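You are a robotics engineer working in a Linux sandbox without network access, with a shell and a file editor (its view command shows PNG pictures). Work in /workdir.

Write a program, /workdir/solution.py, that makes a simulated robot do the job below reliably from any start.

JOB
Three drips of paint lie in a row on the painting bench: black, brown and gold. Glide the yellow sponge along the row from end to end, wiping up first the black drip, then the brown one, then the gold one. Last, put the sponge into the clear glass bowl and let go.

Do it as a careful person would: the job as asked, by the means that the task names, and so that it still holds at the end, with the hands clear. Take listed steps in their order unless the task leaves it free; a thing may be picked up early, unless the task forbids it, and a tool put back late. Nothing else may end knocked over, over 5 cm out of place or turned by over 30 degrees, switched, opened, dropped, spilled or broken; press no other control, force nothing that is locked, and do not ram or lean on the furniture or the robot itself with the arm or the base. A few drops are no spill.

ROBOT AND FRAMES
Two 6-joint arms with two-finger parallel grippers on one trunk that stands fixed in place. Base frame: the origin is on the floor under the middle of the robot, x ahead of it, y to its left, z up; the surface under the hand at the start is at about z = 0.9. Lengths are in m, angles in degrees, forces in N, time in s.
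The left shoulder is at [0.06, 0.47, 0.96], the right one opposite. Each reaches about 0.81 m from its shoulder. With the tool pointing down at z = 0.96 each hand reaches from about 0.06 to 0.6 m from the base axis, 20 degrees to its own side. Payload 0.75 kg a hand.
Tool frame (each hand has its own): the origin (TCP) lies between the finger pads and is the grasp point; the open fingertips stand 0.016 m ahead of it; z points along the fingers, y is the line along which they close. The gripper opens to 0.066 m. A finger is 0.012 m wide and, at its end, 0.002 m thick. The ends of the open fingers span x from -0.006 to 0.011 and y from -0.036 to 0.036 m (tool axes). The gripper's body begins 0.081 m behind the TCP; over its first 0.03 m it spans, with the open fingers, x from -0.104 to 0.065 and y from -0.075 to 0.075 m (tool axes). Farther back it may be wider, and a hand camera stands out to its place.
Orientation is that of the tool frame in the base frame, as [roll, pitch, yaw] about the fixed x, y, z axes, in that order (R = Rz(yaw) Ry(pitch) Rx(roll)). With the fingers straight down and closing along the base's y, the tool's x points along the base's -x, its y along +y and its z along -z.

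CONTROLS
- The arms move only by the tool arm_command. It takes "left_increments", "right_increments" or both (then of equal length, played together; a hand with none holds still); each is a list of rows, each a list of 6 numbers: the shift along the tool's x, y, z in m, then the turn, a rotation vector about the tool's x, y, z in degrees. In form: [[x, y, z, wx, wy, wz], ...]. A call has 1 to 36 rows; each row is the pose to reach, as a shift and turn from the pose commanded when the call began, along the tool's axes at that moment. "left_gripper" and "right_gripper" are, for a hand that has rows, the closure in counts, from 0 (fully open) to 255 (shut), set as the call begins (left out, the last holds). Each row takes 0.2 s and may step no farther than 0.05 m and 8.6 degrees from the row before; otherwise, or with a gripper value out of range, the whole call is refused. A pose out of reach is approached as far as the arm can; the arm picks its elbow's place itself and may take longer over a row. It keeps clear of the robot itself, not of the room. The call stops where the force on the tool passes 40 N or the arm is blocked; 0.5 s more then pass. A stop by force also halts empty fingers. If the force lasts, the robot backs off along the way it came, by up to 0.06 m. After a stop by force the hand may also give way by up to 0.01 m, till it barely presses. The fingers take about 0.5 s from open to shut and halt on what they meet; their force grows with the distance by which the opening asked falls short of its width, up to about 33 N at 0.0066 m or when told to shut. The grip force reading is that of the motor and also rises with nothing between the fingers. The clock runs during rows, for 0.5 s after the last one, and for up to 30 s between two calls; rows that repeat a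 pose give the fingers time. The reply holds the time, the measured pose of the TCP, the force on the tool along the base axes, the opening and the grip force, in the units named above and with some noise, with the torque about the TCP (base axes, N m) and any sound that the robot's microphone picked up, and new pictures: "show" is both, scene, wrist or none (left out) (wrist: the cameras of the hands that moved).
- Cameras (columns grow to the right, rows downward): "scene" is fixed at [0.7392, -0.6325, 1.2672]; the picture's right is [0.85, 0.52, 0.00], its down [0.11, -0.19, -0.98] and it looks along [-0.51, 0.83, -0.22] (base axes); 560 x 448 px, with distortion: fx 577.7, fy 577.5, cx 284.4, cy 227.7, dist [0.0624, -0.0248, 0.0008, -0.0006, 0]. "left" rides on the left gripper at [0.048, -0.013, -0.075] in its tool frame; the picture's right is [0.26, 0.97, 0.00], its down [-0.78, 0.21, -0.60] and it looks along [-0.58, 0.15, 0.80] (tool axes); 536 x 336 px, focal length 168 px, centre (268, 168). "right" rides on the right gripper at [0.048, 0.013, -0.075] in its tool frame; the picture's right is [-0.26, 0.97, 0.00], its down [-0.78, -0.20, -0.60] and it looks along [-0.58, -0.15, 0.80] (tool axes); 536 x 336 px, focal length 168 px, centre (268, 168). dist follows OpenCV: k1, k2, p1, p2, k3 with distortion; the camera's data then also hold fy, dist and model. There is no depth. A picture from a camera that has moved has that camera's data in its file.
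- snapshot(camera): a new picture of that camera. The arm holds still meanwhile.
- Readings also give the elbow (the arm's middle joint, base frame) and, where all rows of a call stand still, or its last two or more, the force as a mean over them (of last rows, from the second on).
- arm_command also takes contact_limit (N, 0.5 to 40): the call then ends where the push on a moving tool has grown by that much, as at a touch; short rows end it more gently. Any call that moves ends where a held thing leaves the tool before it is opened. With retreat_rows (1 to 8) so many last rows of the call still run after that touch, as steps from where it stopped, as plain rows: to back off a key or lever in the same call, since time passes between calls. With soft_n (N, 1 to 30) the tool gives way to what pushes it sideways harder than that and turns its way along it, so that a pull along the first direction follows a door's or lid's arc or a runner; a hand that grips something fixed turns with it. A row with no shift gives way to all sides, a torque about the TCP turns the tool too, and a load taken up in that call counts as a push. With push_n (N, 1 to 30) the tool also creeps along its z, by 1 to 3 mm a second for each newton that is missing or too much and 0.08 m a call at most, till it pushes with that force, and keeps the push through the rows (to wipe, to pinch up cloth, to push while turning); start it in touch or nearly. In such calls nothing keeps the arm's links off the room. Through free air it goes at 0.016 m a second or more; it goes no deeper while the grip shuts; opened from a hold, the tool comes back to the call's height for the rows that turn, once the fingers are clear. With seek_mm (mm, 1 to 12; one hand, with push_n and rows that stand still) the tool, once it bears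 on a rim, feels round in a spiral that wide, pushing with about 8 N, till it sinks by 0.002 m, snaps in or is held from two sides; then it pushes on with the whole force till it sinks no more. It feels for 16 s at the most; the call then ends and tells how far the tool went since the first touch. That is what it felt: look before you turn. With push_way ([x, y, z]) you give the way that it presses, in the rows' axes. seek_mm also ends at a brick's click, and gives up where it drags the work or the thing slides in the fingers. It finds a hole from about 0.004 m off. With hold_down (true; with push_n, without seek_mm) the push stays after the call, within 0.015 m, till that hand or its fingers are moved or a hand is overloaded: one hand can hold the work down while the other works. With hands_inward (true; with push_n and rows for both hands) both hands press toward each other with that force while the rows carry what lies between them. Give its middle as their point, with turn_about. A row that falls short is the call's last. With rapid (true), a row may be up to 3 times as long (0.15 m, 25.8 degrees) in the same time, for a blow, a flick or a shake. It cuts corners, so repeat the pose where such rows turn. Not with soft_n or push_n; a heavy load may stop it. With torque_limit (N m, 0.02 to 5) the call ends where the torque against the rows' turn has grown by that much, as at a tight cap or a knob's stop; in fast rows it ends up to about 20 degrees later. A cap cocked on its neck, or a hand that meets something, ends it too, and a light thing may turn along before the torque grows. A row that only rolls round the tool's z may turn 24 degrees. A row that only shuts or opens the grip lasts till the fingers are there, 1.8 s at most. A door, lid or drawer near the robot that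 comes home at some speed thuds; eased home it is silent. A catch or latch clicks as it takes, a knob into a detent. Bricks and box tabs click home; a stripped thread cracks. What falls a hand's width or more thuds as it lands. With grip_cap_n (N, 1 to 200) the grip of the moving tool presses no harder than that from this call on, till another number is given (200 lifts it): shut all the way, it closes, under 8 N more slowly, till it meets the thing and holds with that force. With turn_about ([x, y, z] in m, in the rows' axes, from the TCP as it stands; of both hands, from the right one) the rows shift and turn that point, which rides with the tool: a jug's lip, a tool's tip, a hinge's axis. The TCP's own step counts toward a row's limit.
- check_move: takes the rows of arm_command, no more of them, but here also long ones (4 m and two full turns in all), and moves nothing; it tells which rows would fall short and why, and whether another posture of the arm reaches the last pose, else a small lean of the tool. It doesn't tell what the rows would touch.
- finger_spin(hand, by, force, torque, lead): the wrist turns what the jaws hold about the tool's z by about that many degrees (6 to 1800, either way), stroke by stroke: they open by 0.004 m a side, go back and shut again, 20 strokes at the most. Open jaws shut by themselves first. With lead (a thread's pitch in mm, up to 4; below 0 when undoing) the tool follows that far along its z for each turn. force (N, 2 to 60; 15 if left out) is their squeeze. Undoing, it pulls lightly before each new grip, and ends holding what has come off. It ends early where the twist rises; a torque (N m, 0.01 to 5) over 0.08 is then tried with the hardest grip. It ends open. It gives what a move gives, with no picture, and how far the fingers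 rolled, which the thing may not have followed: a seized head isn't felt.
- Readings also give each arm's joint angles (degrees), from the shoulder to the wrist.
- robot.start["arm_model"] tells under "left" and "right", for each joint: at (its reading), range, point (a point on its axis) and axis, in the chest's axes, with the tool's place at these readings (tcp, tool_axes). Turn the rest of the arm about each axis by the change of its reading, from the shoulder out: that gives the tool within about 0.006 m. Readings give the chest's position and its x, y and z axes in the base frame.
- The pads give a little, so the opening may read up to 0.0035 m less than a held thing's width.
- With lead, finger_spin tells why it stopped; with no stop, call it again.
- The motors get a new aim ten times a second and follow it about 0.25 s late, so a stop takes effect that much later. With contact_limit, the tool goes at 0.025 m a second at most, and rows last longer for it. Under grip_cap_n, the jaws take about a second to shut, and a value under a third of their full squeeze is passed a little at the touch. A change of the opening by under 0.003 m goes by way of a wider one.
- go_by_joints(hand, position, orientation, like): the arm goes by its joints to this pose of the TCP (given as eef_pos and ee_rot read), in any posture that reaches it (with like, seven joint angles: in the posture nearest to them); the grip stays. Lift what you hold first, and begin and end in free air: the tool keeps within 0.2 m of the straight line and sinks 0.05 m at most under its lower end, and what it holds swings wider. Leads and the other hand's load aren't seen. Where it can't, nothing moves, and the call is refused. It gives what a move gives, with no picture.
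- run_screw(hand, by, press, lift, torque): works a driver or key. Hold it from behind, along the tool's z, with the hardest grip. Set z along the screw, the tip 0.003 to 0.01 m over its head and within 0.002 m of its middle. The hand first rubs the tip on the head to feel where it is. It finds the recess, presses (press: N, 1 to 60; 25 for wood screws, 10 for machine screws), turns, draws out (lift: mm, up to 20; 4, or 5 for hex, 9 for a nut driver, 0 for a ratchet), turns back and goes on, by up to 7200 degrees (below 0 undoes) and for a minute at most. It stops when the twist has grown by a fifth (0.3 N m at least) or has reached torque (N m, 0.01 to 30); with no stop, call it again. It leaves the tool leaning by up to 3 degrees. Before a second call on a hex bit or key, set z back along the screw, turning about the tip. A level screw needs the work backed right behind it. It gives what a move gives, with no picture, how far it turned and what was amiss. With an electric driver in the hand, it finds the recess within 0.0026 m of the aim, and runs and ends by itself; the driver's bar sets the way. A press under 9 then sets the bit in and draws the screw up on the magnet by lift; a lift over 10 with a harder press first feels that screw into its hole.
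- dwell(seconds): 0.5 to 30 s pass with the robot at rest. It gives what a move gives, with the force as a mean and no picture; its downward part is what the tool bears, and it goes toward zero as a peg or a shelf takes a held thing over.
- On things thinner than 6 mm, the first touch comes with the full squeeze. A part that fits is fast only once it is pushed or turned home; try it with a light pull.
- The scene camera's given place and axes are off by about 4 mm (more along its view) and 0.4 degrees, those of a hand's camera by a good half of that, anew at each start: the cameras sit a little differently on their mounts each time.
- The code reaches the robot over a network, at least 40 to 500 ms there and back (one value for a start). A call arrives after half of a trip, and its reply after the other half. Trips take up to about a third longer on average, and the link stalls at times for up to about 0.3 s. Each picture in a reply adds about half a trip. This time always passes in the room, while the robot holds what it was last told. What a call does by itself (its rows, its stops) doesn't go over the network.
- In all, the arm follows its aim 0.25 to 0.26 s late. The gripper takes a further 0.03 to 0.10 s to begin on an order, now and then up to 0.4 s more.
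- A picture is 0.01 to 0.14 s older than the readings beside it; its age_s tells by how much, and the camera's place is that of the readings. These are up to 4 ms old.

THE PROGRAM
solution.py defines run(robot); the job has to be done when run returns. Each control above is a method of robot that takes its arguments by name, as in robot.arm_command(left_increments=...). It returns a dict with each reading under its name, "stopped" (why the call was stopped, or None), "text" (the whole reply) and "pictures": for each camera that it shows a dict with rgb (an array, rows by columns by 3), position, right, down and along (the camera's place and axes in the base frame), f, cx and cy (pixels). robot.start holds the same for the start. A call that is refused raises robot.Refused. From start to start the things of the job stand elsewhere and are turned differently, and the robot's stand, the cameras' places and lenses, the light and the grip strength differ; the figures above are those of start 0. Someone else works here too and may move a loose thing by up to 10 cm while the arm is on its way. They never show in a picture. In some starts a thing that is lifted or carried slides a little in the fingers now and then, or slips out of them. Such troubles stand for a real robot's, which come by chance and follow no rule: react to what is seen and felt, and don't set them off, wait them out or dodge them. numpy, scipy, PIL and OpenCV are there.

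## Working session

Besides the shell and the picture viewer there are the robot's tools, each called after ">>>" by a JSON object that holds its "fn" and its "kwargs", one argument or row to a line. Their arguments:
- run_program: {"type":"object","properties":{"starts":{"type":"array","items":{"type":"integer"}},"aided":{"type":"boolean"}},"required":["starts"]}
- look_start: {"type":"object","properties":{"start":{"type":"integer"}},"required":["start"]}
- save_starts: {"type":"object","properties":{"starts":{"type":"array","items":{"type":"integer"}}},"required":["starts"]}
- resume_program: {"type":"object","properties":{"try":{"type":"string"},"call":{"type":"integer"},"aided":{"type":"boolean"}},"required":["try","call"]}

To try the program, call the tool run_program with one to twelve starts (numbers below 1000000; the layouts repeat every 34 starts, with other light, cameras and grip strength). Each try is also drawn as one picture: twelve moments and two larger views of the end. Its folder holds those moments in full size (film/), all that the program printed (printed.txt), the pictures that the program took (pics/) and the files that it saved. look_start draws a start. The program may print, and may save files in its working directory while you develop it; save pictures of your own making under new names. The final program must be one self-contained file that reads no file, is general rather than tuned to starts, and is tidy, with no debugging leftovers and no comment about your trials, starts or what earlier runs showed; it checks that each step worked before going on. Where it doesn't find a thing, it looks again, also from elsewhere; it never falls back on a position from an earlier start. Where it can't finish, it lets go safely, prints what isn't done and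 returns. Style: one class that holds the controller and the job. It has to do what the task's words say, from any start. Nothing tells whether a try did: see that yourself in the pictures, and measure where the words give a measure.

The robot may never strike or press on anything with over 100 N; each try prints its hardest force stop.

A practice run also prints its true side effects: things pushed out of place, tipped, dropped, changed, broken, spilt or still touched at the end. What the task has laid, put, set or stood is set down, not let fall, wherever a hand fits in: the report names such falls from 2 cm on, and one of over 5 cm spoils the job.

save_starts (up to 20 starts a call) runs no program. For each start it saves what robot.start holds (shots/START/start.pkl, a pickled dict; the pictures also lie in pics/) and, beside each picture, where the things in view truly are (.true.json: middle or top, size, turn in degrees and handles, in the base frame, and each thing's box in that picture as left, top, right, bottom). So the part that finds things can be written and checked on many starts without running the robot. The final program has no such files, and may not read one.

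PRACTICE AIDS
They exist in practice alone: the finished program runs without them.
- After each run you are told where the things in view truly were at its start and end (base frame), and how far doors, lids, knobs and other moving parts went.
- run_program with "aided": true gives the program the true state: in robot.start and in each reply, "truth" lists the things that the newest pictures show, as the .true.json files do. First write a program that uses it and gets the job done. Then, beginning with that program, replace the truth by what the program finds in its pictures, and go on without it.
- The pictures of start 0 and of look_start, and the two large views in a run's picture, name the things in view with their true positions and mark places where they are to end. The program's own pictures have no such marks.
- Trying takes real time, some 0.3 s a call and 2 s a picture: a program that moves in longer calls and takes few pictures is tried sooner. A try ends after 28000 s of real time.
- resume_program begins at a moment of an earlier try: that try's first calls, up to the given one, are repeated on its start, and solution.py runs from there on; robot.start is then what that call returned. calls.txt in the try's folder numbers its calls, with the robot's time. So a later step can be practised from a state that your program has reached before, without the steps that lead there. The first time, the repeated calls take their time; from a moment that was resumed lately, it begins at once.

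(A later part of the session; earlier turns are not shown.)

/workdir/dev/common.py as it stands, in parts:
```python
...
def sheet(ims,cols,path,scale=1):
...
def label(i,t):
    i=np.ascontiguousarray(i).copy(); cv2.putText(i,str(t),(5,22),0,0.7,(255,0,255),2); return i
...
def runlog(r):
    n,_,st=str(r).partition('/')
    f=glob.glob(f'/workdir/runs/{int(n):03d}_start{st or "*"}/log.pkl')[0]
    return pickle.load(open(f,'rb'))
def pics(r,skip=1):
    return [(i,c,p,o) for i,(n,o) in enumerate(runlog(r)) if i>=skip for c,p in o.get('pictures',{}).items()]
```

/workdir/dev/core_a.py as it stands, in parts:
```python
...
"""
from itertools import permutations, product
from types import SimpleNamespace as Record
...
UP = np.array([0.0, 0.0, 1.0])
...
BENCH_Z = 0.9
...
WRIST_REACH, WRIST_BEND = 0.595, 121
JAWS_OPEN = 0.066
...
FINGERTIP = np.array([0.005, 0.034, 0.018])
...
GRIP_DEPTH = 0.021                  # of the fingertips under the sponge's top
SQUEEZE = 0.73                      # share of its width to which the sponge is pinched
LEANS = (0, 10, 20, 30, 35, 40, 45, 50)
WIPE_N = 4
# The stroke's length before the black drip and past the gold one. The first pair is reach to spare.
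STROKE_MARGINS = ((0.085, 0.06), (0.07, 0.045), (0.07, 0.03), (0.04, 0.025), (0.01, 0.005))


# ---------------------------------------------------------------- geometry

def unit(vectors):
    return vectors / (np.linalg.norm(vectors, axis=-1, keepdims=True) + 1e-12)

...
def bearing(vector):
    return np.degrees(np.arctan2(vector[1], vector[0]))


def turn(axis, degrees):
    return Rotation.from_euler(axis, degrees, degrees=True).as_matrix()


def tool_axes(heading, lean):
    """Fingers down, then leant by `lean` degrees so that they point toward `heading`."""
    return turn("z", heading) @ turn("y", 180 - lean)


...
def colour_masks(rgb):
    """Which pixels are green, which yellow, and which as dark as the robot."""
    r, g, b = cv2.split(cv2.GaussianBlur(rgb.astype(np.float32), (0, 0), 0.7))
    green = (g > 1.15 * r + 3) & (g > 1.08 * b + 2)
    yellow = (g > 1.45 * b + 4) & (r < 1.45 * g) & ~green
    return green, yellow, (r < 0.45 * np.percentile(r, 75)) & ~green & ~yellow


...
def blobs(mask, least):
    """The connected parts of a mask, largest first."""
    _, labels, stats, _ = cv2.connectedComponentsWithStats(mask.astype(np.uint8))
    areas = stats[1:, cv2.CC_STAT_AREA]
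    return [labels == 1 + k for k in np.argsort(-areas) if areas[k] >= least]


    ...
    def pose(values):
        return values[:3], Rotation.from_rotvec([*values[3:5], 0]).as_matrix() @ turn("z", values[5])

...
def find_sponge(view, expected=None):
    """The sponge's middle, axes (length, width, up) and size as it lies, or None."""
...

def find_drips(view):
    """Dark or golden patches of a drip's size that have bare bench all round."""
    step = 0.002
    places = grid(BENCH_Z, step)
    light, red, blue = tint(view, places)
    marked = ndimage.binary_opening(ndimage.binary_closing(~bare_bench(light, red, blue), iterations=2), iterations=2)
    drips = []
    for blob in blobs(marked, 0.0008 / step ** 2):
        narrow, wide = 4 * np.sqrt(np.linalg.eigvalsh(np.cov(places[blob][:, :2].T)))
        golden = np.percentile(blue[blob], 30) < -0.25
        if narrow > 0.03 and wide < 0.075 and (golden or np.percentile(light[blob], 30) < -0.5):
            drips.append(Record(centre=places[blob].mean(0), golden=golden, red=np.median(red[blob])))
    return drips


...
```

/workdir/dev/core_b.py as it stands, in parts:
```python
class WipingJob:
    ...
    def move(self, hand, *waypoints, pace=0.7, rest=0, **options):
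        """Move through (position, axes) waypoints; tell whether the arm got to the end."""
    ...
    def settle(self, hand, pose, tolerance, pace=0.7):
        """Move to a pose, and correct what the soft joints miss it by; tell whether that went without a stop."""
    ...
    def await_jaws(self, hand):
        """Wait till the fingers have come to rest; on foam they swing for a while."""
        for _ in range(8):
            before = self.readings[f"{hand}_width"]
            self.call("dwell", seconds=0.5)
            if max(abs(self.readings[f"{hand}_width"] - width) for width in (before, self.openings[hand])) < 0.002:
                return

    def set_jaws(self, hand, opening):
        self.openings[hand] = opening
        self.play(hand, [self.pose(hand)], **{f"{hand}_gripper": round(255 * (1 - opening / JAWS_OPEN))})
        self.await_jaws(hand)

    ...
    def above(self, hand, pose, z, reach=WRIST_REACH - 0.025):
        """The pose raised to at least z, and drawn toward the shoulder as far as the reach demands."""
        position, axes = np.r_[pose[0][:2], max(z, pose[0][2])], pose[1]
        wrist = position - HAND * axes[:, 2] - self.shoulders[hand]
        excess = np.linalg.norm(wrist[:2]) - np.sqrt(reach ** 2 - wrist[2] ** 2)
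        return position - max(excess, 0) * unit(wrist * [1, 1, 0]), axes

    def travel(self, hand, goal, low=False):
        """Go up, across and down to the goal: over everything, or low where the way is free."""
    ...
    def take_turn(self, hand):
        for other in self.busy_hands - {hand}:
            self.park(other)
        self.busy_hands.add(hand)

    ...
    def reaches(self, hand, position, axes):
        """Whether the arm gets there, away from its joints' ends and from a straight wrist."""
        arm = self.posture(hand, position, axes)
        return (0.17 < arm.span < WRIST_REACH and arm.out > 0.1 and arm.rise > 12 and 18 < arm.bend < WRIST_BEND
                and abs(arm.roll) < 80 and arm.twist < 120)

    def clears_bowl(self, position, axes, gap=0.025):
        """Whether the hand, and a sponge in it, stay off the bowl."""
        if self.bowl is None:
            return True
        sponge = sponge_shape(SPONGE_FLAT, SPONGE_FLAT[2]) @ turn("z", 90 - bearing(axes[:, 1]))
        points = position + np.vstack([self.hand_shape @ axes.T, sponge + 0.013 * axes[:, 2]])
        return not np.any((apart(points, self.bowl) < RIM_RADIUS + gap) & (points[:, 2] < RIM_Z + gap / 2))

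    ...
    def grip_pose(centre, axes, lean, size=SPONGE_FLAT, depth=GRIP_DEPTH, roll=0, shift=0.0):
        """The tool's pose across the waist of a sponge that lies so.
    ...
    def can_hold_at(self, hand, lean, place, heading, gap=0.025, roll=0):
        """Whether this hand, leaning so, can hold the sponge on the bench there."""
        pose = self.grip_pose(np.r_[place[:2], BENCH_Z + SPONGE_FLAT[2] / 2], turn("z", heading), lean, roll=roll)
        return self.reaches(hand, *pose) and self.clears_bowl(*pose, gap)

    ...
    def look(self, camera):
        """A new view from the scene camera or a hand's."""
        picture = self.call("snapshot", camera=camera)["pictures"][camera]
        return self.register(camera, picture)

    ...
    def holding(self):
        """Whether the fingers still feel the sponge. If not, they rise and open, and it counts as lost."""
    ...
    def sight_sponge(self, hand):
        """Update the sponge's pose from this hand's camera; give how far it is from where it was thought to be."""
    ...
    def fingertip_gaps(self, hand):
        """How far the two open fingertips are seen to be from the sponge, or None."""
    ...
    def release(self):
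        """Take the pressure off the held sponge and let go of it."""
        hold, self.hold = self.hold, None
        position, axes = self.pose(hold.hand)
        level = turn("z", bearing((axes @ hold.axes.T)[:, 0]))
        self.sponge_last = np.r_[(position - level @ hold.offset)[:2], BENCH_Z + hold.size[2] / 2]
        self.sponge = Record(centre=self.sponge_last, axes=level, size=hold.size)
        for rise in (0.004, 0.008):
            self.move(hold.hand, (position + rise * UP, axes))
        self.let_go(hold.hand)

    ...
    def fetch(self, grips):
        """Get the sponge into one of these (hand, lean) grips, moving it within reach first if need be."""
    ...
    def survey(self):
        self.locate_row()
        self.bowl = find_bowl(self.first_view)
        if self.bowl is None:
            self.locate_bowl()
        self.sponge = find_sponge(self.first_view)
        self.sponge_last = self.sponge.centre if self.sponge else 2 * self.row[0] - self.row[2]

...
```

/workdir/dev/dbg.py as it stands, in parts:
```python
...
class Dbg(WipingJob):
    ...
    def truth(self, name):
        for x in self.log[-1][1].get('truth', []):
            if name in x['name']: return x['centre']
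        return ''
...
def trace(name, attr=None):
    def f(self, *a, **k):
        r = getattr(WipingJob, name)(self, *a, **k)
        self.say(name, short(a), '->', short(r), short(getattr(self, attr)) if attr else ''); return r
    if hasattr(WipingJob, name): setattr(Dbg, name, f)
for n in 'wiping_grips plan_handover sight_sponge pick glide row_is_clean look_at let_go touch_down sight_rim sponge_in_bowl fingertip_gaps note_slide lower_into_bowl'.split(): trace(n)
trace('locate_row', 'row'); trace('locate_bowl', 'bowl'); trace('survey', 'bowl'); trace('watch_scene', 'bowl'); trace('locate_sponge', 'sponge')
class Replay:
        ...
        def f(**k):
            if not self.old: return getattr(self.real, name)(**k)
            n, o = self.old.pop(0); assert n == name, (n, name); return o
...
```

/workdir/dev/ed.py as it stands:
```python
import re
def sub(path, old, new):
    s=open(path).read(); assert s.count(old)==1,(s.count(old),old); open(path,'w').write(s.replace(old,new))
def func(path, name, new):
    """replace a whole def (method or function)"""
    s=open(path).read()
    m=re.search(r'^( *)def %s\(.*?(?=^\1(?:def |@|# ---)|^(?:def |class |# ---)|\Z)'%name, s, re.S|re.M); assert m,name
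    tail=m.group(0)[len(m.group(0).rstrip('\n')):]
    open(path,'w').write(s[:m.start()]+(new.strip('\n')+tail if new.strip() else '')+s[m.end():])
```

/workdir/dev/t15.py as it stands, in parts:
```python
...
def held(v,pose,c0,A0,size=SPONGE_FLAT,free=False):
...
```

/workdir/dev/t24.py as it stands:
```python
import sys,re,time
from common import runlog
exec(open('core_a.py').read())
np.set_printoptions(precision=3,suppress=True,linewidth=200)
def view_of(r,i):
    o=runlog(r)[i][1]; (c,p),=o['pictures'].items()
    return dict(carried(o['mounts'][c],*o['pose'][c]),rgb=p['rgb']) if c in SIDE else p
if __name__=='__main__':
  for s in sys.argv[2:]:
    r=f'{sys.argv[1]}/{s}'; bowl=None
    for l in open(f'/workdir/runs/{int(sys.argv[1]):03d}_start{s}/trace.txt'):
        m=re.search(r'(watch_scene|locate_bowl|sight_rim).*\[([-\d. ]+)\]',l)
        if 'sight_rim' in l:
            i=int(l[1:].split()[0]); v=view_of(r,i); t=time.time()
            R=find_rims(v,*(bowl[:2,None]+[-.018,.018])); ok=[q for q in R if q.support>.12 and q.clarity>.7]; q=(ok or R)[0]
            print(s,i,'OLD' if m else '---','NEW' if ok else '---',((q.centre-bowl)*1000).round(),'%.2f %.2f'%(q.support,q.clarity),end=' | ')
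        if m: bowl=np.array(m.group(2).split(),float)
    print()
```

```bash
cd /workdir/dev; ./tr 22 3 26 40 | cut -c1-130; ./tr 22 1 200 228 q | cut -c1-70 | tr '\n' '|'; echo; ./tr 22 2 98 110 | cut -c1-130; python3 - <<'E'
from common import *
ims=[]
for r in ('22/3','22/1'):
    P=[(i,p) for i,c,p,o in pics(r)][-12:]
    for i,p in (P[0],P[1],P[2],P[3],P[-1]): ims.append(label(p['rgb'][20:260,130:370],i))
sheet(ims,5,'/workdir/out/a.png',1.35)
E
```

```text
26 . l 6 P [0.3465,0.2951,0.928] [178.7,1.4,147.8] F [1.3,-1.5,8.4] 0.0487 4.6 [0.344,0.301,0.916]
26 touch_down ([0.341 0.296 0.919],-31.783,3) -> True 
27 . l 1 [0.3461,0.2959,0.9298] [178.6,0.8,147.9] F [-1.3,3.1,-7.6] 0.0486 4.7 [0.343,0.301,0.916]
28 . l 1 [0.3458,0.2946,0.936] [178.9,1.4,148.0] F [-1.1,1.2,-9.2] 0.0484 4.0 [0.343,0.3,0.921]
29 . l 1 [0.3461,0.2943,0.9374] [178.8,1.7,148.0] F [1.3,-0.4,-9.5] 0.066 0.0 [0.344,0.3,0.916]
31 . l 3 [0.3448,0.2954,0.9627] [179.0,1.3,148.0] F [-0.9,0.0,-8.5] 0.066 0.0 [0.345,0.306,0.926]
32 fingertip_gaps (left) -> [0.012 0.001] 
33 . l 2 [0.3503,0.303,0.9654] [179.0,1.3,148.0] F [-3.1,1.1,-9.4] 0.066 0.0 [0.35,0.315,0.927]
34 fingertip_gaps (left) -> [0.015 0. ] 
35 . l 2 [0.3565,0.3127,0.9671] [178.9,1.4,147.9] F [0.7,-0.4,-7.0] 0.066 0.0 [0.357,0.325,0.928]
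36 fingertip_gaps (left) -> [0.017 0. ] 
37 . l 2 [0.3612,0.3197,0.9683] [178.9,1.6,147.9] F [-1.2,-0.5,-8.7] 0.066 0.0 [0.362,0.332,0.929]
38 fingertip_gaps (left) -> [0.018 0. ] 
39 . l 2 [0.3661,0.3271,0.9716] [178.9,1.7,147.9] F [-7.0,2.9,-6.7] 0.066 0.0 [0.367,0.34,0.931]
40 fingertip_gaps (left) -> [0.02 0. ] 
200 touch_down ([0.342 0.237 0.917],-39.488,3) -> True |206 fingertip_gaps (left) -> [0.001 0.01 ] |208 fingertip_gaps (left) -> [0.001 0.011] |210 fingertip_gaps (left) -> [0.001 0.012] |212 fingertip_gaps (left) -> [0.001 0.01 ] |214 fingertip_gaps (left) -> [0.001 0.011] |216 fingertip_gaps (left) -> [0.001 0.011] |218 fingertip_gaps (left) -> [0.001 0.011] |220 fingertip_gaps (left) -> [0.001 0.011] |222 fingertip_gaps (left) -> [0.001 0.011] |224 fingertip_gaps (left) -> [0.001 0.011] |226 fingertip_gaps (left) -> [0.001 0.012] |228 fingertip_gaps (left) -> [0.001 0.011] |
98 . l 1 [0.4906,0.3671,0.9439] [177.0,38.0,167.9] F [-4.0,1.5,4.5] 0.0659 0.1 [0.5,0.369,0.917]
99 SS 0.019 
100 . l 1 [0.4895,0.3622,0.9403] [173.8,37.3,163.2] F [-11.9,4.2,2.9] 0.0659 0.1 [0.499,0.366,0.921]
101 . l 1 [0.4919,0.3611,0.9394] [173.4,37.7,163.0] F [0.1,0.2,9.2] 0.0659 0.0 [0.5,0.366,0.922]
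102 . l 1 [0.4925,0.3602,0.9401] [173.8,38.1,163.6] F [0.1,-1.1,1.4] 0.0521 2.6 [0.501,0.367,0.922]
102 !! stopped in row 1 (left hand): the held thing left the tool; the commanded pose is now the measured one
106 pick (left,35,-12.898,-1) -> True 
107 . l 4 [0.4932,0.3609,0.9649] [173.2,38.0,163.0] F [0.7,0.8,7.1] 0.0481 0.4 [0.5,0.362,0.932]
107 !! stopped in row 3 (left hand): the held thing left the tool; the commanded pose is now the measured one
107 miss [1. 1. -89.]
108 . l 3 [0.4924,0.3594,1.0406] [173.3,36.5,162.7] F [1.0,-0.2,-8.6] 0.0475 0.1 [0.475,0.382,0.916]
108 miss [-1. -2. -13.]
109 . l 1 [0.4925,0.3595,1.0415] [173.2,36.6,162.6] F [4.5,-1.1,-6.4] 0.066 0.1 [0.475,0.382,0.916]
110 touch_down ([0.499 0.364 0.915],-13.645,3) -> False 
```

View /workdir/out/a.png

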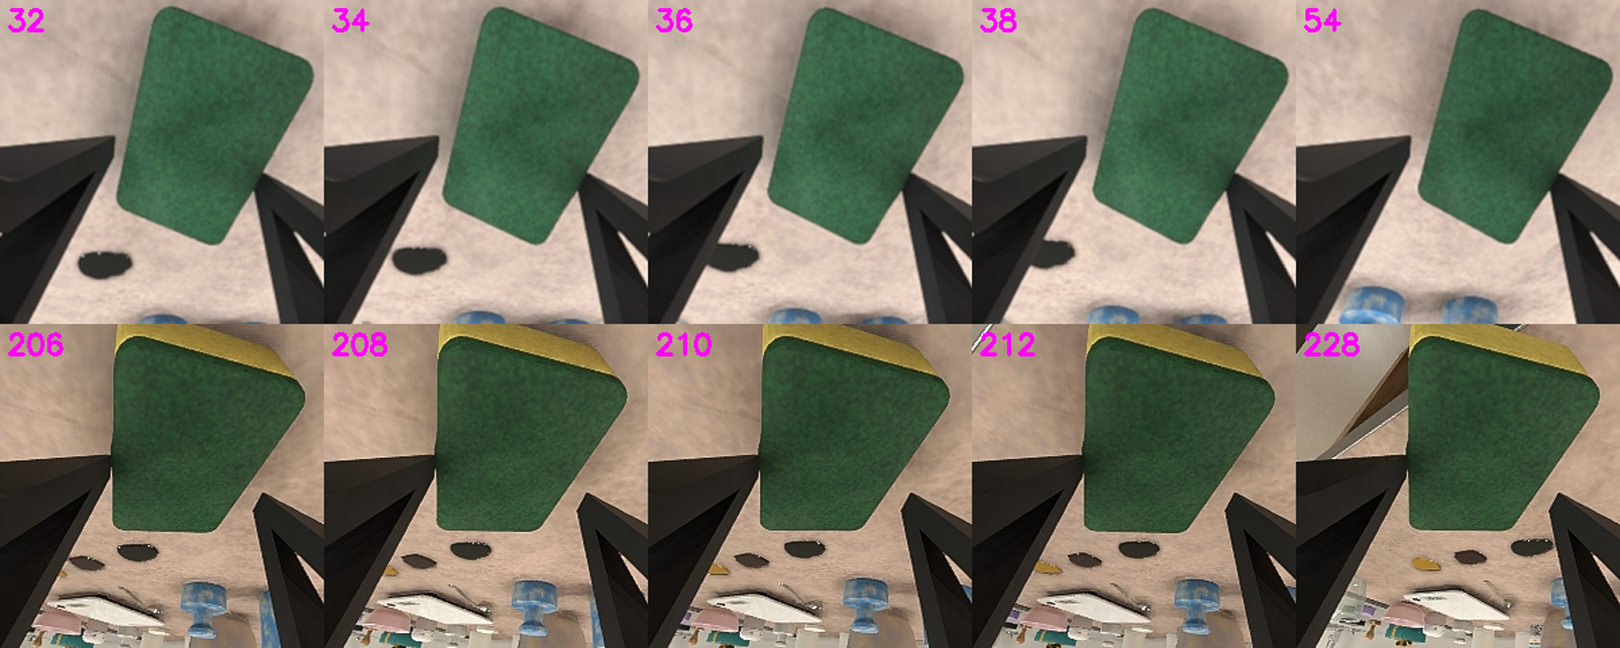

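```bash
cd /workdir/dev; cat > e11.py <<'E'

def EXP(j):
    j.survey(); out=[]; h='left'
    def gaps(tag):
        r=j.fingertip_gaps(h); out.append(tag+('-' if r is None else f"{r[0]*1000:.0f},{r[1]*1000:.0f}")+f"z{(j.truth('sponge') or [0,0,0])[2]*1000-916:.0f}"); return r
    def strip(rest, lean, side):
        # side: sign of tool y of the caught finger
        p,R=j.pose(h); j.openings[h]=0.03
        j.move(h,(p+0.018*side*R[:,1],R),pace=0.2,left_gripper=round(255*(1-0.03/JAWS_OPEN))); j.await_jaws(h)
        p,R=j.pose(h); tip=p+R@[0.005,side*0.016,0.018]; top=rest.centre[2]+0.016
        for roll,zfree in ((0,0.001),(14,-0.003),(26,-0.003),(26,0.015)):
            A=rest.axes@turn('x',side*roll)@tool_axes(0,lean)
            q=tip-A@[0.005,side*0.016,0.018]; q[2]=top+zfree-(A@[0.005,-side*0.016,0.018])[2]
            j.settle(h,(q,A),0.003,pace=0.4)
        j.look(h); out.append(f"strip z{j.truth('sponge')[2]*1000-916:.0f}"); j.set_jaws(h,JAWS_OPEN)
    for n,lean in enumerate((0,20,40,0,20,40,0,20,40,0)):
      try:
        j.fetch([('left',l) for l in sorted(LEANS,key=lambda l:abs(l-lean))]); L=j.hold.lean
        p,R=j.pose(h); j.move(h,(p+0.02*UP,R)); j.settle(h,(p+0.002*UP,R),0.003); j.hold=None
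        j.set_jaws(h,JAWS_OPEN); old=j.sponge
        if j.sight_sponge(h)>0.05: j.sponge=old; out.append('nofit')
        rest=j.sponge; hd=bearing(rest.axes[:,0])
        ways=[w for w in ((1,-1) if n%2 else (-1,1)) if j.can_hold_at(h,L,rest.centre,hd,0.0,roll=17*w)] or [1]
        way=ways[0]
        def aim(depth,roll,nudge): return j.grip_pose(rest.centre,rest.axes,L,rest.size,depth,way*roll,way*nudge)
        for st in ((0.012,0,0.002),(0.011,6,0.004),(0.011,12,0.005),(0.011,17,0.005)): j.move(h,aim(*st))
        gaps(f'w{way} ')
        for st in ((0.010,17,-0.004),(0.0,17,-0.006),(-0.012,17,-0.006)): j.move(h,aim(*st))
        g=gaps('')
        for _ in range(3):
            if g is None or g.min()>0.004: break
            if g.max()<0.007:
                p,R=j.pose(h); j.settle(h,(p+0.01*UP,R),0.004); g=gaps('up ')
            else:
                strip(rest,L,np.sign(g[0]-g[1])); g=gaps('')
        print(L,' > '.join(out)); out.clear()
      except RuntimeError as e: print(e); break
E
cat core_a.py core_b.py dbg.py e11.py > ../solution.py
```

```text
(no output)
```

>>> {"fn": "run_program", "kwargs": {
  "starts": [1,2,3,26],
  "aided": true
}}

```text
start 1: the program ran to its end; ended at 314 s after 360 calls; force stops 0; side effects: none; picture: runs/023_start1/film.png
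truly, at the start (base frame, m): sponge middle [0.339, 0.24, 0.916]; glass test bowl middle [0.433, -0.32, 0.94], turned 168.0 degrees; kitchen scale tare button middle [0.564, -0.225, 0.919], slid to -0.0 (shut 0.0, open 0.002); blue mould plunger middle [0.59, 0.105, 0.932], turned -90.0 degrees
truly, at the end (base frame, m): sponge middle [0.394, 0.211, 0.916]; glass test bowl middle [0.433, -0.32, 0.94], turned 168.0 degrees; blue mould plunger middle [0.59, 0.105, 0.932], turned -90.0 degrees; blue mould sleeve middle [0.65, 0.21, 0.937], turned -90.0 degrees; teaspoon middle [0.605, -0.035, 0.907], turned -6.0 degrees; steel mixing bowl middle [0.76, 0.06, 0.941], turned -90.0 degrees; shower steamer middle [0.63, -0.525, 0.921], turned -90.0 degrees; kitchen scale tare button middle [0.564, -0.225, 0.919], slid to -0.0 (shut 0.0, open 0.002); sprayed paper towel middle [0.712, 0.518, 0.918], its own corners [[0.602, 0.529, 0.915], [0.676, 0.414, 0.915], [0.822, 0.507, 0.918], [0.748, 0.623, 0.919]], 100% lying open; shower steamer middle [0.63, -0.6, 0.921], turned -90.0 degrees; half-painted bath bomb middle [0.716, 0.522, 0.936], turned -90.0 degrees; mint green paintbrush middle [0.587, 0.605, 0.904], turned -12.0 degrees; kitchen scale middle [0.65, -0.17, 0.909], turned -90.0 degrees; pink weighing bowl middle [0.65, -0.355, 0.926], turned -90.0 degrees; turntable plate middle [0.722, 0.521, 0.916], turned to 0.0 degrees (shut 0.0, open 360.0); turntable middle [0.722, 0.521, 0.905], turned -59.0 degrees
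truly, parts that move: kitchen scale tare button slides from 0 (shut) to 2 (open) mm: -0 at the start, -0 to -0 on the way, -0 at the end; turntable plate turns from 0 (shut) to 360 (open) degrees: 0 at the start, 0 to 0 on the way, 0 at the end
0 w-1 12,-0z1 > 35,16z0
20 w1 0,2z5 > 1,1z19 > up 3,1z28 > up 3,1z38 > up 4,1z48
40 w-1 9,1z0 > 32,13z0
0 w1 -0,6z0 > 12,24z0
20 w-1 6,1z0 > 26,15z0
40 w1 0,10z0 > 14,33z0
0 w-1 13,-1z1 > 35,16z0
20 w1 -0,6z0 > 11,25z0
40 w-1 10,1z0 > 31,14z0
0 w1 -0,6z0 > 12,27z0

start 2: the program ran to its end; ended at 317 s after 384 calls; force stops 0; side effects: sponge is still touched; picture: runs/023_start2/film.png
truly, at the start (base frame, m): sponge middle [0.49, 0.38, 0.916]; glass test bowl middle [0.43, -0.193, 0.94], turned 24.0 degrees; blue mould plunger middle [0.64, 0.155, 0.932], turned -90.0 degrees; shower steamer middle [0.68, -0.475, 0.921], turned -90.0 degrees
truly, at the end (base frame, m): sponge middle [0.273, 0.472, 1.123]; glass test bowl middle [0.43, -0.193, 0.94], turned 24.0 degrees
truly, parts that move: turntable plate turns from 0 (shut) to 360 (open) degrees: 0 at the start, 0 to 0 on the way, 0 at the end; kitchen scale tare button slides from 0 (shut) to 2 (open) mm: -0 at the start, -0 to -0 on the way, -0 at the end; dial turns from 0 (shut) to 355 (open) degrees: 0 at the start, 0 to 0 on the way, 0 at the end
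0 w-1 8,0z0 > 30,13z0
20 w1 -0,12z0 > 11,28z0
40 w-1 7,1z0 > 28,14z0
0 w1 0,11z0 > 10,31z0
20 w-1 2,1z5 > 2,1z28 > up 2,1z38 > up 2,1z48 > up 2,1z58
40 w1 1,10z0 > 11,31z0
0 w-1 9,0z0 > 31,12z0
20 w1 0,12z0 > 13,34z0
40 w-1 1,1z7 > 1,1z28 > up 1,1z36 > up -1,-9z47 > up -1,-9z55
the sponge is nowhere to be seen

start 3: the program ran to its end; ended at 204 s after 211 calls; force stops 0; side effects: sponge is still touched; picture: runs/023_start3/film.png
truly, at the start (base frame, m): sponge middle [0.346, 0.296, 0.916]; glass test bowl middle [0.368, -0.177, 0.94], turned 14.0 degrees; blue mould plunger middle [0.59, 0.205, 0.932], turned -90.0 degrees; shower steamer middle [0.63, -0.5, 0.921], turned -90.0 degrees; shower steamer middle [0.63, -0.425, 0.921], turned -90.0 degrees; blue mould sleeve middle [0.65, 0.31, 0.937], turned -90.0 degrees; teaspoon middle [0.605, 0.065, 0.907], turned -6.0 degrees
truly, at the end (base frame, m): sponge middle [0.262, 0.502, 0.957]; glass test bowl middle [0.368, -0.177, 0.94], turned 14.0 degrees; mint green paintbrush middle [0.587, 0.705, 0.904], turned -12.0 degrees; shower steamer middle [0.63, -0.5, 0.921], turned -90.0 degrees; shower steamer middle [0.63, -0.425, 0.921], turned -90.0 degrees; blue mould sleeve middle [0.65, 0.31, 0.937], turned -90.0 degrees
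truly, parts that move: kitchen scale tare button slides from 0 (shut) to 2 (open) mm: -0 at the start, -0 to -0 on the way, -0 at the end
0 w-1 11,1z0 > 33,14z0
20 w1 0,8z0 > 14,31z0
40 w-1 8,1z0 > 34,14z0
0 w1 0,2z8 > 0,2z30 > up 1,1z40 > up 0,2z50 > up 0,2z60
the sponge clings to the fingers

start 26: the program ran to its end; ended at 273 s after 316 calls; force stops 0; side effects: sponge on the floor; picture: runs/023_start26/film.png
truly, at the start (base frame, m): sponge middle [0.537, 0.265, 0.916]; glass test bowl middle [0.449, -0.395, 0.94], turned 83.0 degrees; mint green paintbrush middle [0.637, 0.555, 0.904], turned -12.0 degrees
truly, at the end (base frame, m): glass test bowl middle [0.449, -0.395, 0.94], turned 83.0 degrees; mint green paintbrush middle [0.637, 0.555, 0.904], turned -12.0 degrees
truly, parts that move: kitchen scale tare button slides from 0 (shut) to 2 (open) mm: -0 at the start, -0 to -0 on the way, -0 at the end; turntable plate turns from 0 (shut) to 360 (open) degrees: 0 at the start, 0 to 0 on the way, 0 at the end; airbrush power button slides from 0 (shut) to 2 (open) mm: -0 at the start, -0 to -0 on the way, -0 at the end; airbrush trigger slides from 0 (shut) to 4 (open) mm: -0 at the start, -0 to -0 on the way, -0 at the end; dial turns from 0 (shut) to 355 (open) degrees: 0 at the start, 0 to 0 on the way, 0 at the end
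0 w-1 11,2z0 > 32,13z0
20 w1 3,9z0 > 15,24z0
40 w-1 7,3z0 > 32,14z0
0 w1 2,8z0 > 15,30z0
20 w-1 9,2z0 > 33,14z0
40 w1 6,6z0 > 18,29z0
0 w-1 9,1z0 > 33,13z0
20 w1 1,1z14 > 1,2z36 > up 1,2z46 > up 1,2z55 > up 1,2z65
the sponge is nowhere to be seen
```

```bash
cd /workdir/dev; cat > t30.py <<'E'
from t24 import *
from common import sheet,label
def desc(r,i):
    L=runlog(r); v=view_of(r,i); (c,_),=L[i][1]['pictures'].items(); p,R=L[i][1]['pose'][c]; f=find_sponge(v)
    if not f: return '-'
    ax=f.axes*([1,1,1] if f.axes[:,1]@R[:,1]>0 else [-1,-1,1])
    tips=[(p+R@(FINGERTIP*[1,sg,1])-f.centre)@ax for sg in (-1,1)]; y=R[:,1]@ax
    return f"x{(tips[0][0]+tips[1][0])*500:.0f} y{(tips[0][1]+tips[1][1])*500:.1f} d{16-tips[0][2]*1000:.0f},{16-tips[1][2]*1000:.0f} w{np.degrees(y[0]):.0f} r{np.degrees(np.arcsin(ax[2,1])):.0f}"
if __name__=='__main__':
  ims=[]
  for s in (1,2,3,26):
    r=f'23/{s}'; L=runlog(r); T=open(f'/workdir/runs/023_start{s}/trace.txt').read().split('\n')
    ev=[(int(l[1:].split()[0]),l) for l in T if 'fingertip_gaps' in l or 'sight_sponge' in l]
    for k in range(1,len(ev)-1):
        if 'gaps' in ev[k][1] and 'sight' in ev[k-1][1] and 'gaps' in ev[k+1][1]:
            z=[t['centre'][2] for t in L[ev[k+1][0]][1]['truth'] if t['name']=='sponge'][0]; bad=z>0.925
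            if bad or s==1: print(s,ev[k][0],'BAD' if bad else 'ok ',' > '.join(desc(r,ev[q][0]) for q in ((k-1,k,k+1) if bad else (k-1,k))))
            if bad: ims+=[label(view_of(r,ev[q][0])['rgb'][40:240,140:360],ev[q][0]) for q in (k-1,k+1)]
  sheet(ims[:10],5,'/workdir/out/a.png',1.45)
E
python3 t30.py
```

```text
1 34 ok  x-1 y0.5 d19,19 w-0 r3 > x-0 y-0.2 d-12,9 w-1 r3
1 67 BAD x-0 y0.9 d23,22 w1 r0 > x-1 y0.9 d11,4 w-1 r11 > x-4 y-0.0 d1,6 w4 r23
1 106 ok  x-1 y0.4 d20,20 w0 r-2 > x-3 y1.0 d-9,10 w4 r-2
1 140 ok  x-1 y0.6 d19,20 w0 r3 > x2 y0.5 d14,-6 w3 r3
1 181 ok  x1 y0.2 d18,19 w1 r-5 > x-0 y1.2 d-6,14 w-0 r-5
1 213 ok  - > -
1 250 ok  x-1 y0.6 d23,24 w-0 r3 > x1 y-0.1 d-13,10 w-2 r5
1 290 ok  x-0 y0.3 d22,21 w1 r0 > x1 y0.5 d14,-6 w-1 r1
1 323 ok  x-1 y0.7 d22,21 w1 r-2 > x-3 y0.9 d-10,10 w1 r-2
1 356 ok  x-1 y0.7 d21,20 w-0 r2 > x0 y0.3 d13,-6 w1 r3
2 173 BAD x1 y0.7 d22,21 w-0 r-3 > x-2 y-0.6 d5,12 w2 r-13 > x-2 y-0.5 d5,13 w1 r-13
2 331 BAD x-0 y0.6 d20,20 w-0 r-2 > x-1 y0.1 d6,15 w1 r-11 > -
3 132 BAD x0 y-0.2 d21,22 w-0 r1 > x0 y0.7 d14,3 w2 r9 > x0 y0.6 d14,3 w2 r8
3 187 BAD - > - > -
26 263 BAD x-1 y-0.1 d20,20 w-0 r2 > x0 y0.1 d19,12 w1 r14 > x0 y0.2 d19,12 w1 r13
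```

View /workdir/out/a.png

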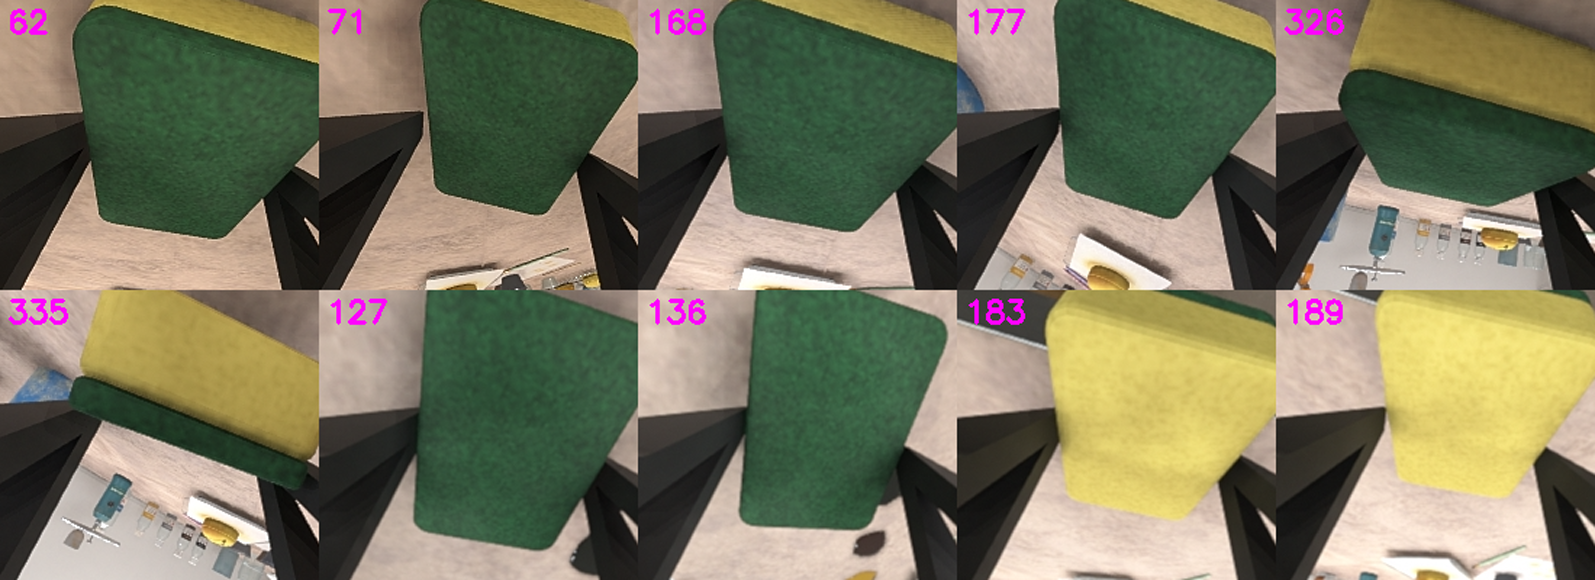

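```bash
cd /workdir/dev; python3 - <<'E'
from ed import *
A,B='core_a.py','core_b.py'
sub(A,'''def find_drips(view):''','''def rides_along(first, second):
    """Whether the sponge has kept its place in the picture between two views from a moving hand."""
    masks = [blobs(np.any(colour_masks(view["rgb"])[:2], 0), 3000)[:1] for view in (first, second)]
    return all(map(len, masks)) and np.all(masks, 0).sum() > 0.9 * np.any(masks, 0).sum()


def find_drips(view):''')
func(B,'pick','''
    def steer(self, hand, lean, way, *stages):
        """Take the open fingers through (depth, roll, nudge) stages about the sponge; tell whether they got through."""
        return all(self.move(hand, self.grip_pose(self.sponge.centre, self.sponge.axes, lean, self.sponge.size,
                                                  depth, way * roll, way * nudge)) for depth, roll, nudge in stages)

    def pick(self, hand, lean, heading, way):
        """Bring the open fingers round the sponge, by sight, and pinch it; tell whether it is held.

        The jaws barely span it. So one finger goes down beside it first and nudges it along,
        which leaves all the room there is to the other finger as the hand rolls upright.
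        """
        def aim(depth, roll=0):
            return self.grip_pose(self.sponge.centre, self.sponge.axes, lean, self.sponge.size, depth, way * roll)

        self.take_turn(hand)
        self.sponge.axes = turn("z", heading)
        position, axes = aim(-0.055, 22)
        back = 0.05 * np.tan(np.radians(lean)) * self.sponge.axes[:, 0]
        self.travel(hand, self.above(hand, (position - back, axes), BENCH_Z, WRIST_REACH))
        if not (self.sight_sponge(hand) < 0.04 and self.steer(hand, lean, way, *APPROACH)
                and self.sight_sponge(hand) < 0.012):
            return False
        before = self.sponge
        if not (self.steer(hand, lean, way, *ROLL_IN) and self.sight_sponge(hand) < 0.025
                and np.linalg.norm(aim(0.012)[0] - self.pose(hand)[0]) < 0.012
                and self.move(hand, aim(0.017)) and self.settle(hand, aim(GRIP_DEPTH), 0.003)):
            self.let_go(hand, lean, before)
            return False
        self.set_jaws(hand, SQUEEZE * self.sponge.size[1])
        position, axes = self.pose(hand)
        level = turn("z", bearing(self.sponge.axes[:, 0]))
        self.hold = Record(hand=hand, lean=lean, z=self.sponge.centre[2], size=self.sponge.size,
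                           offset=(position - self.sponge.centre) @ level, axes=level.T @ axes)
        return self.holding()
''')
sub(A,"WIPE_N = 4\n","""WIPE_N = 4
# The open fingers' way round the sponge and off it: the lower tip's depth, the roll, the shift across.
APPROACH = ((-0.035, 22, -0.006), (-0.02, 22, -0.006))
ROLL_IN = ((-0.005, 21, -0.006), (0.007, 20, -0.004), (0.009, 17, 0.002), (0.009, 12, 0.005), (0.009, 6, 0.008),
           (0.012, 0, 0.010))
ROLL_OUT = ((0.012, 0, 0.002), (0.011, 6, 0.004), (0.011, 12, 0.005), (0.011, 17, 0.005))
SLIP_OFF = ((0.009, 17, -0.003), (0, 17, -0.006), (-0.014, 17, -0.006))
ROLL_BACK = ((0.011, 8, 0.005), (0.014, 0, 0.005), (GRIP_DEPTH, 0, 0.003))
""")
func(B,'fingertip_gaps','''
    def free_fingertips(self, hand):
        """Which of the two open fingertips are seen to be clear of the sponge."""
        view = self.look(hand)
        seen, (position, axes) = find_sponge(view, self.sponge), self.pose(hand)
        if not seen:
            self.settle(hand, self.above(hand, (position + 0.015 * UP, axes), BENCH_Z, WRIST_REACH), 0.005)
            return np.full(2, not rides_along(view, self.look(hand)))
        tips = (position + FINGERTIP * [[1, -1, 1], [1, 1, 1]] @ axes.T - seen.centre) @ seen.axes
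        return (abs(tips) - np.array(seen.size) / 2 > [0.008, 0.005, 0.001]).any(1)

    def strip(self, hand, lean, side):
        """Free the fingertip on this side from the sponge by rolling over the other one, which holds it down."""
        position, axes = self.pose(hand)
        caught, inward = position + axes @ (FINGERTIP * [1, side, 1]), np.array([0, 0.018, 0])
        self.move(hand, (position + side * axes @ inward / 2, axes))
        self.set_jaws(hand, JAWS_OPEN - 2 * inward[1])
        top = self.sponge.centre[2] + self.sponge.size[2] / 2
        for roll, height in ((0, 0.001), (14, -0.003), (26, -0.003), (26, 0.015), (0, 0.03)):
            axes = self.sponge.axes @ turn("x", side * roll) @ tool_axes(0, lean)
            position = caught - axes @ ((FINGERTIP - inward) * [1, side, 1])
            position[2] = top + height - axes[2] @ ((FINGERTIP - inward) * [1, -side, 1])
            self.settle(hand, (position, axes), 0.003, pace=0.4)
        self.set_jaws(hand, JAWS_OPEN)
''')
func(B,'let_go','''
    def let_go(self, hand, lean, sponge):
        """Open and take the fingers off a sponge that lies about so, by the reverse of their way in.

        Its edge may catch on a fingertip. Then it is set back, and the hand rolls out the other way.
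        """
        self.set_jaws(hand, JAWS_OPEN)
        rolled = {way: self.grip_pose(sponge.centre, sponge.axes, lean, roll=17 * way) for way in (1, -1)}
        ways = [way for way in rolled if self.reaches(hand, *rolled[way])] or list(rolled)
        ways = [way for way in ways if self.clears_bowl(*rolled[way], 0.005)] or ways
        for way in islice(cycle(ways), 8):
            self.sponge = sponge
            if not (self.sight_sponge(hand) < 0.04 and self.sponge.axes[2, 2] > 0.98):
                self.sponge = sponge
            self.steer(hand, lean, way, *ROLL_OUT)
            if self.free_fingertips(hand).any():
                self.steer(hand, lean, way, *SLIP_OFF)
                free = self.free_fingertips(hand)
                if free.sum() == 1:
                    self.strip(hand, lean, 1 if free[0] else -1)
                    free = self.free_fingertips(hand)
                if free.all():
                    return
            self.steer(hand, lean, way, *ROLL_BACK)
        raise RuntimeError("the sponge clings to the fingers")
''')
sub(B,'''        self.sponge = Record(centre=self.sponge_last, axes=level, size=hold.size)
''','')
sub(B,"self.let_go(hold.hand)","self.let_go(hold.hand, hold.lean, Record(centre=centre, axes=level, size=hold.size))")
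sub(B,"self.sponge_last = np.r_[(position - level @ hold.offset)[:2], BENCH_Z + hold.size[2] / 2]","centre = self.sponge_last = position - level @ hold.offset")
sub(A,"import permutations, product","import cycle, islice, permutations, product")
sub('dbg.py',"fingertip_gaps note_slide","free_fingertips strip note_slide")
E
cat > e10.py <<'E'

def EXP(j):
    j.survey(); out=[]
    real=j.free_fingertips; rs=j.strip
    def g(h):
        r=real(h); out.append(''.join('-+'[int(x)] for x in r)+f"{(j.truth('sponge') or [0,0,0])[2]*1000-916:.0f}"); return r
    def s(*a): out.append('STRIP'); rs(*a)
    j.free_fingertips=g; j.strip=s; place=j.sponge.centre.copy(); h='left'
    try:
      for lean in (0,20,45,0,20,45,0,20,45,0):
        j.fetch([('left',l) for l in sorted(LEANS,key=lambda l:abs(l-lean))]); out.append(f'| {j.hold.lean}:')
        p,R=j.pose(h); j.move(h,(p+0.02*UP,R)); j.settle(h,(p-0.001*UP,R),0.003)
        if j.holding(): j.release()
        else: out.append('LOST')
    except RuntimeError as e: out.append(str(e))
    print(*out); j.travel(h,(np.array([0.2,0.47,1.1]),tool_axes(0,-10)))
E
cat core_a.py core_b.py dbg.py e10.py > ../solution.py; python3 -c "exec(open('../solution.py').read())"; ./tr 22 2 84 101 | cut -c1-130; python3 -c "
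from t30 import *
print([desc('22/2',i) for i in (89,92,99)])"
```

```text
84 . l 1 [0.497,0.3634,0.9659] [178.6,23.7,166.4] F [1.1,-1.6,-7.6] 0.0659 0.1 [0.5,0.37,0.916]
85 fingertip_gaps (left) -> [0.009 0.01 ] 
85 let_go (left) -> None 
86 . l 3 [0.4956,0.3644,1.0543] [178.2,24.1,165.9] F [2.1,-0.3,-9.2] 0.0659 0.1 [0.5,0.37,0.916]
87 . l 5 [0.4639,0.3847,1.0554] [-153.6,32.4,-178.0] F [16.4,-0.1,4.5] 0.0659 0.1 [0.5,0.37,0.916]
88 . l 2 [0.4629,0.3839,1.026] [-153.3,32.3,-177.7] F [0.6,2.0,7.3] 0.0659 0.1 [0.5,0.37,0.916]
89 SS 0.014 
90 . l 2 [0.4947,0.3901,1.0005] [-155.6,35.0,-177.4] F [-14.1,1.2,-0.9] 0.0659 0.0 [0.5,0.37,0.916]
91 . l 1 [0.4973,0.3919,0.986] [-156.0,35.2,-177.4] F [1.7,0.2,6.2] 0.0659 0.0 [0.5,0.37,0.916]
92 SS 0.003 
93 . l 1 [0.4942,0.393,0.9687] [-157.5,35.1,-177.8] F [1.0,2.2,6.0] 0.0659 0.0 [0.5,0.37,0.916]
94 . l 1 [0.4938,0.3898,0.9556] [-158.6,35.5,-178.4] F [2.0,1.7,5.9] 0.0659 0.1 [0.5,0.37,0.916]
95 . l 1 [0.4926,0.3832,0.951] [-161.9,35.8,179.7] F [5.8,0.4,2.9] 0.0659 0.1 [0.5,0.37,0.916]
96 . l 1 [0.4922,0.3778,0.9469] [-168.6,36.2,175.8] F [15.0,-0.3,-1.3] 0.0659 0.1 [0.5,0.37,0.917]
97 . l 2 [0.4911,0.3714,0.9456] [-176.4,37.7,171.5] F [12.0,-2.0,-1.1] 0.0659 0.1 [0.5,0.369,0.918]
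98 . l 1 [0.4906,0.3671,0.9439] [177.0,38.0,167.9] F [-4.0,1.5,4.5] 0.0659 0.1 [0.5,0.369,0.917]
99 SS 0.019 
100 . l 1 [0.4895,0.3622,0.9403] [173.8,37.3,163.2] F [-11.9,4.2,2.9] 0.0659 0.1 [0.499,0.366,0.921]
101 . l 1 [0.4919,0.3611,0.9394] [173.4,37.7,163.0] F [0.1,0.2,9.2] 0.0659 0.0 [0.5,0.366,0.922]
['x-30 y-5.2 d-89,-61 w1 r2', 'x4 y9.8 d-48,-22 w0 r3', 'x-1 y5.0 d14,17 w-3 r5']
```

>>> {"fn": "run_program", "kwargs": {
  "starts": [1,2,3,26,35,37],
  "aided": true
}}

```text
start 1: the program ran to its end; ended at 345 s after 395 calls; force stops 0; side effects: none; picture: runs/024_start1/film.png
truly, at the start (base frame, m): sponge middle [0.339, 0.24, 0.916]; glass test bowl middle [0.433, -0.32, 0.94], turned 168.0 degrees; kitchen scale tare button middle [0.564, -0.225, 0.919], slid to -0.0 (shut 0.0, open 0.002); blue mould plunger middle [0.59, 0.105, 0.932], turned -90.0 degrees
truly, at the end (base frame, m): sponge middle [0.39, 0.191, 0.916]; glass test bowl middle [0.433, -0.32, 0.94], turned 168.0 degrees; shower steamer middle [0.63, -0.525, 0.921], turned -90.0 degrees; kitchen scale tare button middle [0.564, -0.225, 0.919], slid to -0.0 (shut 0.0, open 0.002); shower steamer middle [0.63, -0.6, 0.921], turned -90.0 degrees; pink weighing bowl middle [0.65, -0.355, 0.926], turned -90.0 degrees
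truly, parts that move: kitchen scale tare button slides from 0 (shut) to 2 (open) mm: -0 at the start, -0 to -0 on the way, -0 at the end
| 0: -+0 ++0 | 20: -+0 ++0 | 45: -+0 ++0 | 0: -+0 ++0 | 20: -+0 ++0 | 45: --6 +-0 ++0 | 0: -+0 ++0 | 20: -+0 ++0 | 45: -+0 ++0 | 0: -+0 ++0

start 2: the program ran to its end; ended at 310 s after 377 calls; force stops 0; side effects: none; picture: runs/024_start2/film.png
truly, at the start (base frame, m): sponge middle [0.49, 0.38, 0.916]; glass test bowl middle [0.43, -0.193, 0.94], turned 24.0 degrees; blue mould plunger middle [0.64, 0.155, 0.932], turned -90.0 degrees; shower steamer middle [0.68, -0.475, 0.921], turned -90.0 degrees
truly, at the end (base frame, m): sponge middle [0.514, 0.347, 0.916]; glass test bowl middle [0.43, -0.193, 0.94], turned 24.0 degrees
truly, parts that move: turntable plate turns from 0 (shut) to 360 (open) degrees: 0 at the start, 0 to 0 on the way, 0 at the end
| 0: -+0 ++0 | 20: -+0 ++0 | 45: -+0 ++0 | 0: -+0 ++0 | 20: -+0 ++0 | 45: -+0 ++0 | 0: -+0 ++0 | 20: -+0 ++0 | 45: -+0 ++0 | 0: -+0 ++0

start 3: the program ran to its end; ended at 366 s after 391 calls; force stops 0; side effects: none; picture: runs/024_start3/film.png
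truly, at the start (base frame, m): sponge middle [0.346, 0.296, 0.916]; glass test bowl middle [0.368, -0.177, 0.94], turned 14.0 degrees; blue mould plunger middle [0.59, 0.205, 0.932], turned -90.0 degrees; shower steamer middle [0.63, -0.5, 0.921], turned -90.0 degrees; shower steamer middle [0.63, -0.425, 0.921], turned -90.0 degrees; blue mould sleeve middle [0.65, 0.31, 0.937], turned -90.0 degrees; teaspoon middle [0.605, 0.065, 0.907], turned -6.0 degrees
truly, at the end (base frame, m): sponge middle [0.5, 0.258, 0.916]; glass test bowl middle [0.368, -0.177, 0.94], turned 14.0 degrees; shower steamer middle [0.63, -0.5, 0.921], turned -90.0 degrees; shower steamer middle [0.63, -0.425, 0.921], turned -90.0 degrees
truly, parts that move: kitchen scale tare button slides from 0 (shut) to 2 (open) mm: -0 at the start, -0 to -0 on the way, -0 at the end
| 0: -+0 ++0 | 20: -+0 ++0 | 45: -+0 ++0 | 0: -+0 ++0 | 20: -+0 ++0 | 45: -+0 ++0 | 0: -+0 ++0 | 20: --5 --11 -+0 ++0 | 45: -+0 ++0 | 0: -+0 ++0

start 26: the program ran to its end; ended at 172 s after 195 calls; force stops 0; side effects: sponge is still touched; picture: runs/024_start26/film.png
truly, at the start (base frame, m): sponge middle [0.537, 0.265, 0.916]; glass test bowl middle [0.449, -0.395, 0.94], turned 83.0 degrees; mint green paintbrush middle [0.637, 0.555, 0.904], turned -12.0 degrees
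truly, at the end (base frame, m): sponge middle [0.195, 0.467, 1.098]; glass test bowl middle [0.449, -0.395, 0.94], turned 83.0 degrees
truly, parts that move: kitchen scale tare button slides from 0 (shut) to 2 (open) mm: -0 at the start, -0 to -0 on the way, -0 at the end; turntable plate turns from 0 (shut) to 360 (open) degrees: 0 at the start, 0 to 0 on the way, 0 at the end; airbrush power button slides from 0 (shut) to 2 (open) mm: -0 at the start, -0 to -0 on the way, -0 at the end; dial turns from 0 (shut) to 355 (open) degrees: 0 at the start, 0 to 0 on the way, 0 at the end
| 0: -+0 ++0 | 20: -+0 ++0 | 40: --6 +-0 ++0 | 0: ++29 ++52 the sponge is nowhere to be seen

start 35: the program ran to its end; ended at 381 s after 371 calls; force stops 0; side effects: none; picture: runs/024_start35/film.png
truly, at the start (base frame, m): sponge middle [0.339, 0.24, 0.916]; glass test bowl middle [0.433, -0.32, 0.94], turned 168.0 degrees; kitchen scale tare button middle [0.564, -0.225, 0.919], slid to -0.0 (shut 0.0, open 0.002); blue mould plunger middle [0.59, 0.105, 0.932], turned -90.0 degrees; kitchen scale middle [0.65, -0.17, 0.909], turned -90.0 degrees; teaspoon middle [0.605, -0.035, 0.907], turned -6.0 degrees
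truly, at the end (base frame, m): sponge middle [0.392, 0.195, 0.916]; glass test bowl middle [0.433, -0.32, 0.94], turned 168.0 degrees; shower steamer middle [0.63, -0.525, 0.921], turned -90.0 degrees; kitchen scale tare button middle [0.564, -0.225, 0.919], slid to -0.0 (shut 0.0, open 0.002); shower steamer middle [0.63, -0.6, 0.921], turned -90.0 degrees; pink weighing bowl middle [0.65, -0.355, 0.926], turned -90.0 degrees; mint green paintbrush middle [0.587, 0.605, 0.904], turned -12.0 degrees
truly, parts that move: kitchen scale tare button slides from 0 (shut) to 2 (open) mm: -0 at the start, -0 to -0 on the way, -0 at the end
| 0: -+0 ++0 | 20: -+0 ++0 | 45: -+0 ++0 | 0: -+0 ++0 | 20: -+0 ++0 | 45: -+0 ++0 | 0: -+0 ++0 | 20: -+0 ++0 | 45: --3 +-0 ++0 | 0: -+0 ++0

start 37: the program ran to its end; ended at 343 s after 382 calls; force stops 0; side effects: none; picture: runs/024_start37/film.png
truly, at the start (base frame, m): sponge middle [0.346, 0.296, 0.916]; glass test bowl middle [0.368, -0.177, 0.94], turned 14.0 degrees; blue mould plunger middle [0.59, 0.205, 0.932], turned -90.0 degrees; shower steamer middle [0.63, -0.5, 0.921], turned -90.0 degrees; shower steamer middle [0.63, -0.425, 0.921], turned -90.0 degrees; blue mould sleeve middle [0.65, 0.31, 0.937], turned -90.0 degrees; teaspoon middle [0.605, 0.065, 0.907], turned -6.0 degrees
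truly, at the end (base frame, m): sponge middle [0.468, 0.255, 0.916]; glass test bowl middle [0.368, -0.177, 0.94], turned 14.0 degrees; shower steamer middle [0.63, -0.5, 0.921], turned -90.0 degrees; shower steamer middle [0.63, -0.425, 0.921], turned -90.0 degrees
truly, parts that move: kitchen scale tare button slides from 0 (shut) to 2 (open) mm: -0 at the start, -0 to -0 on the way, -0 at the end; turntable plate turns from 0 (shut) to 360 (open) degrees: 0 at the start, 0 to 0 on the way, 0 at the end
| 0: -+0 ++0 | 20: -+0 ++0 | 45: -+0 ++0 | 0: -+0 ++0 | 20: -+0 ++0 | 45: --6 +-0 ++0 | 0: --7 +-0 ++0 | 20: -+0 ++0 | 45: -+0 ++0 | 0: -+0 ++0
```

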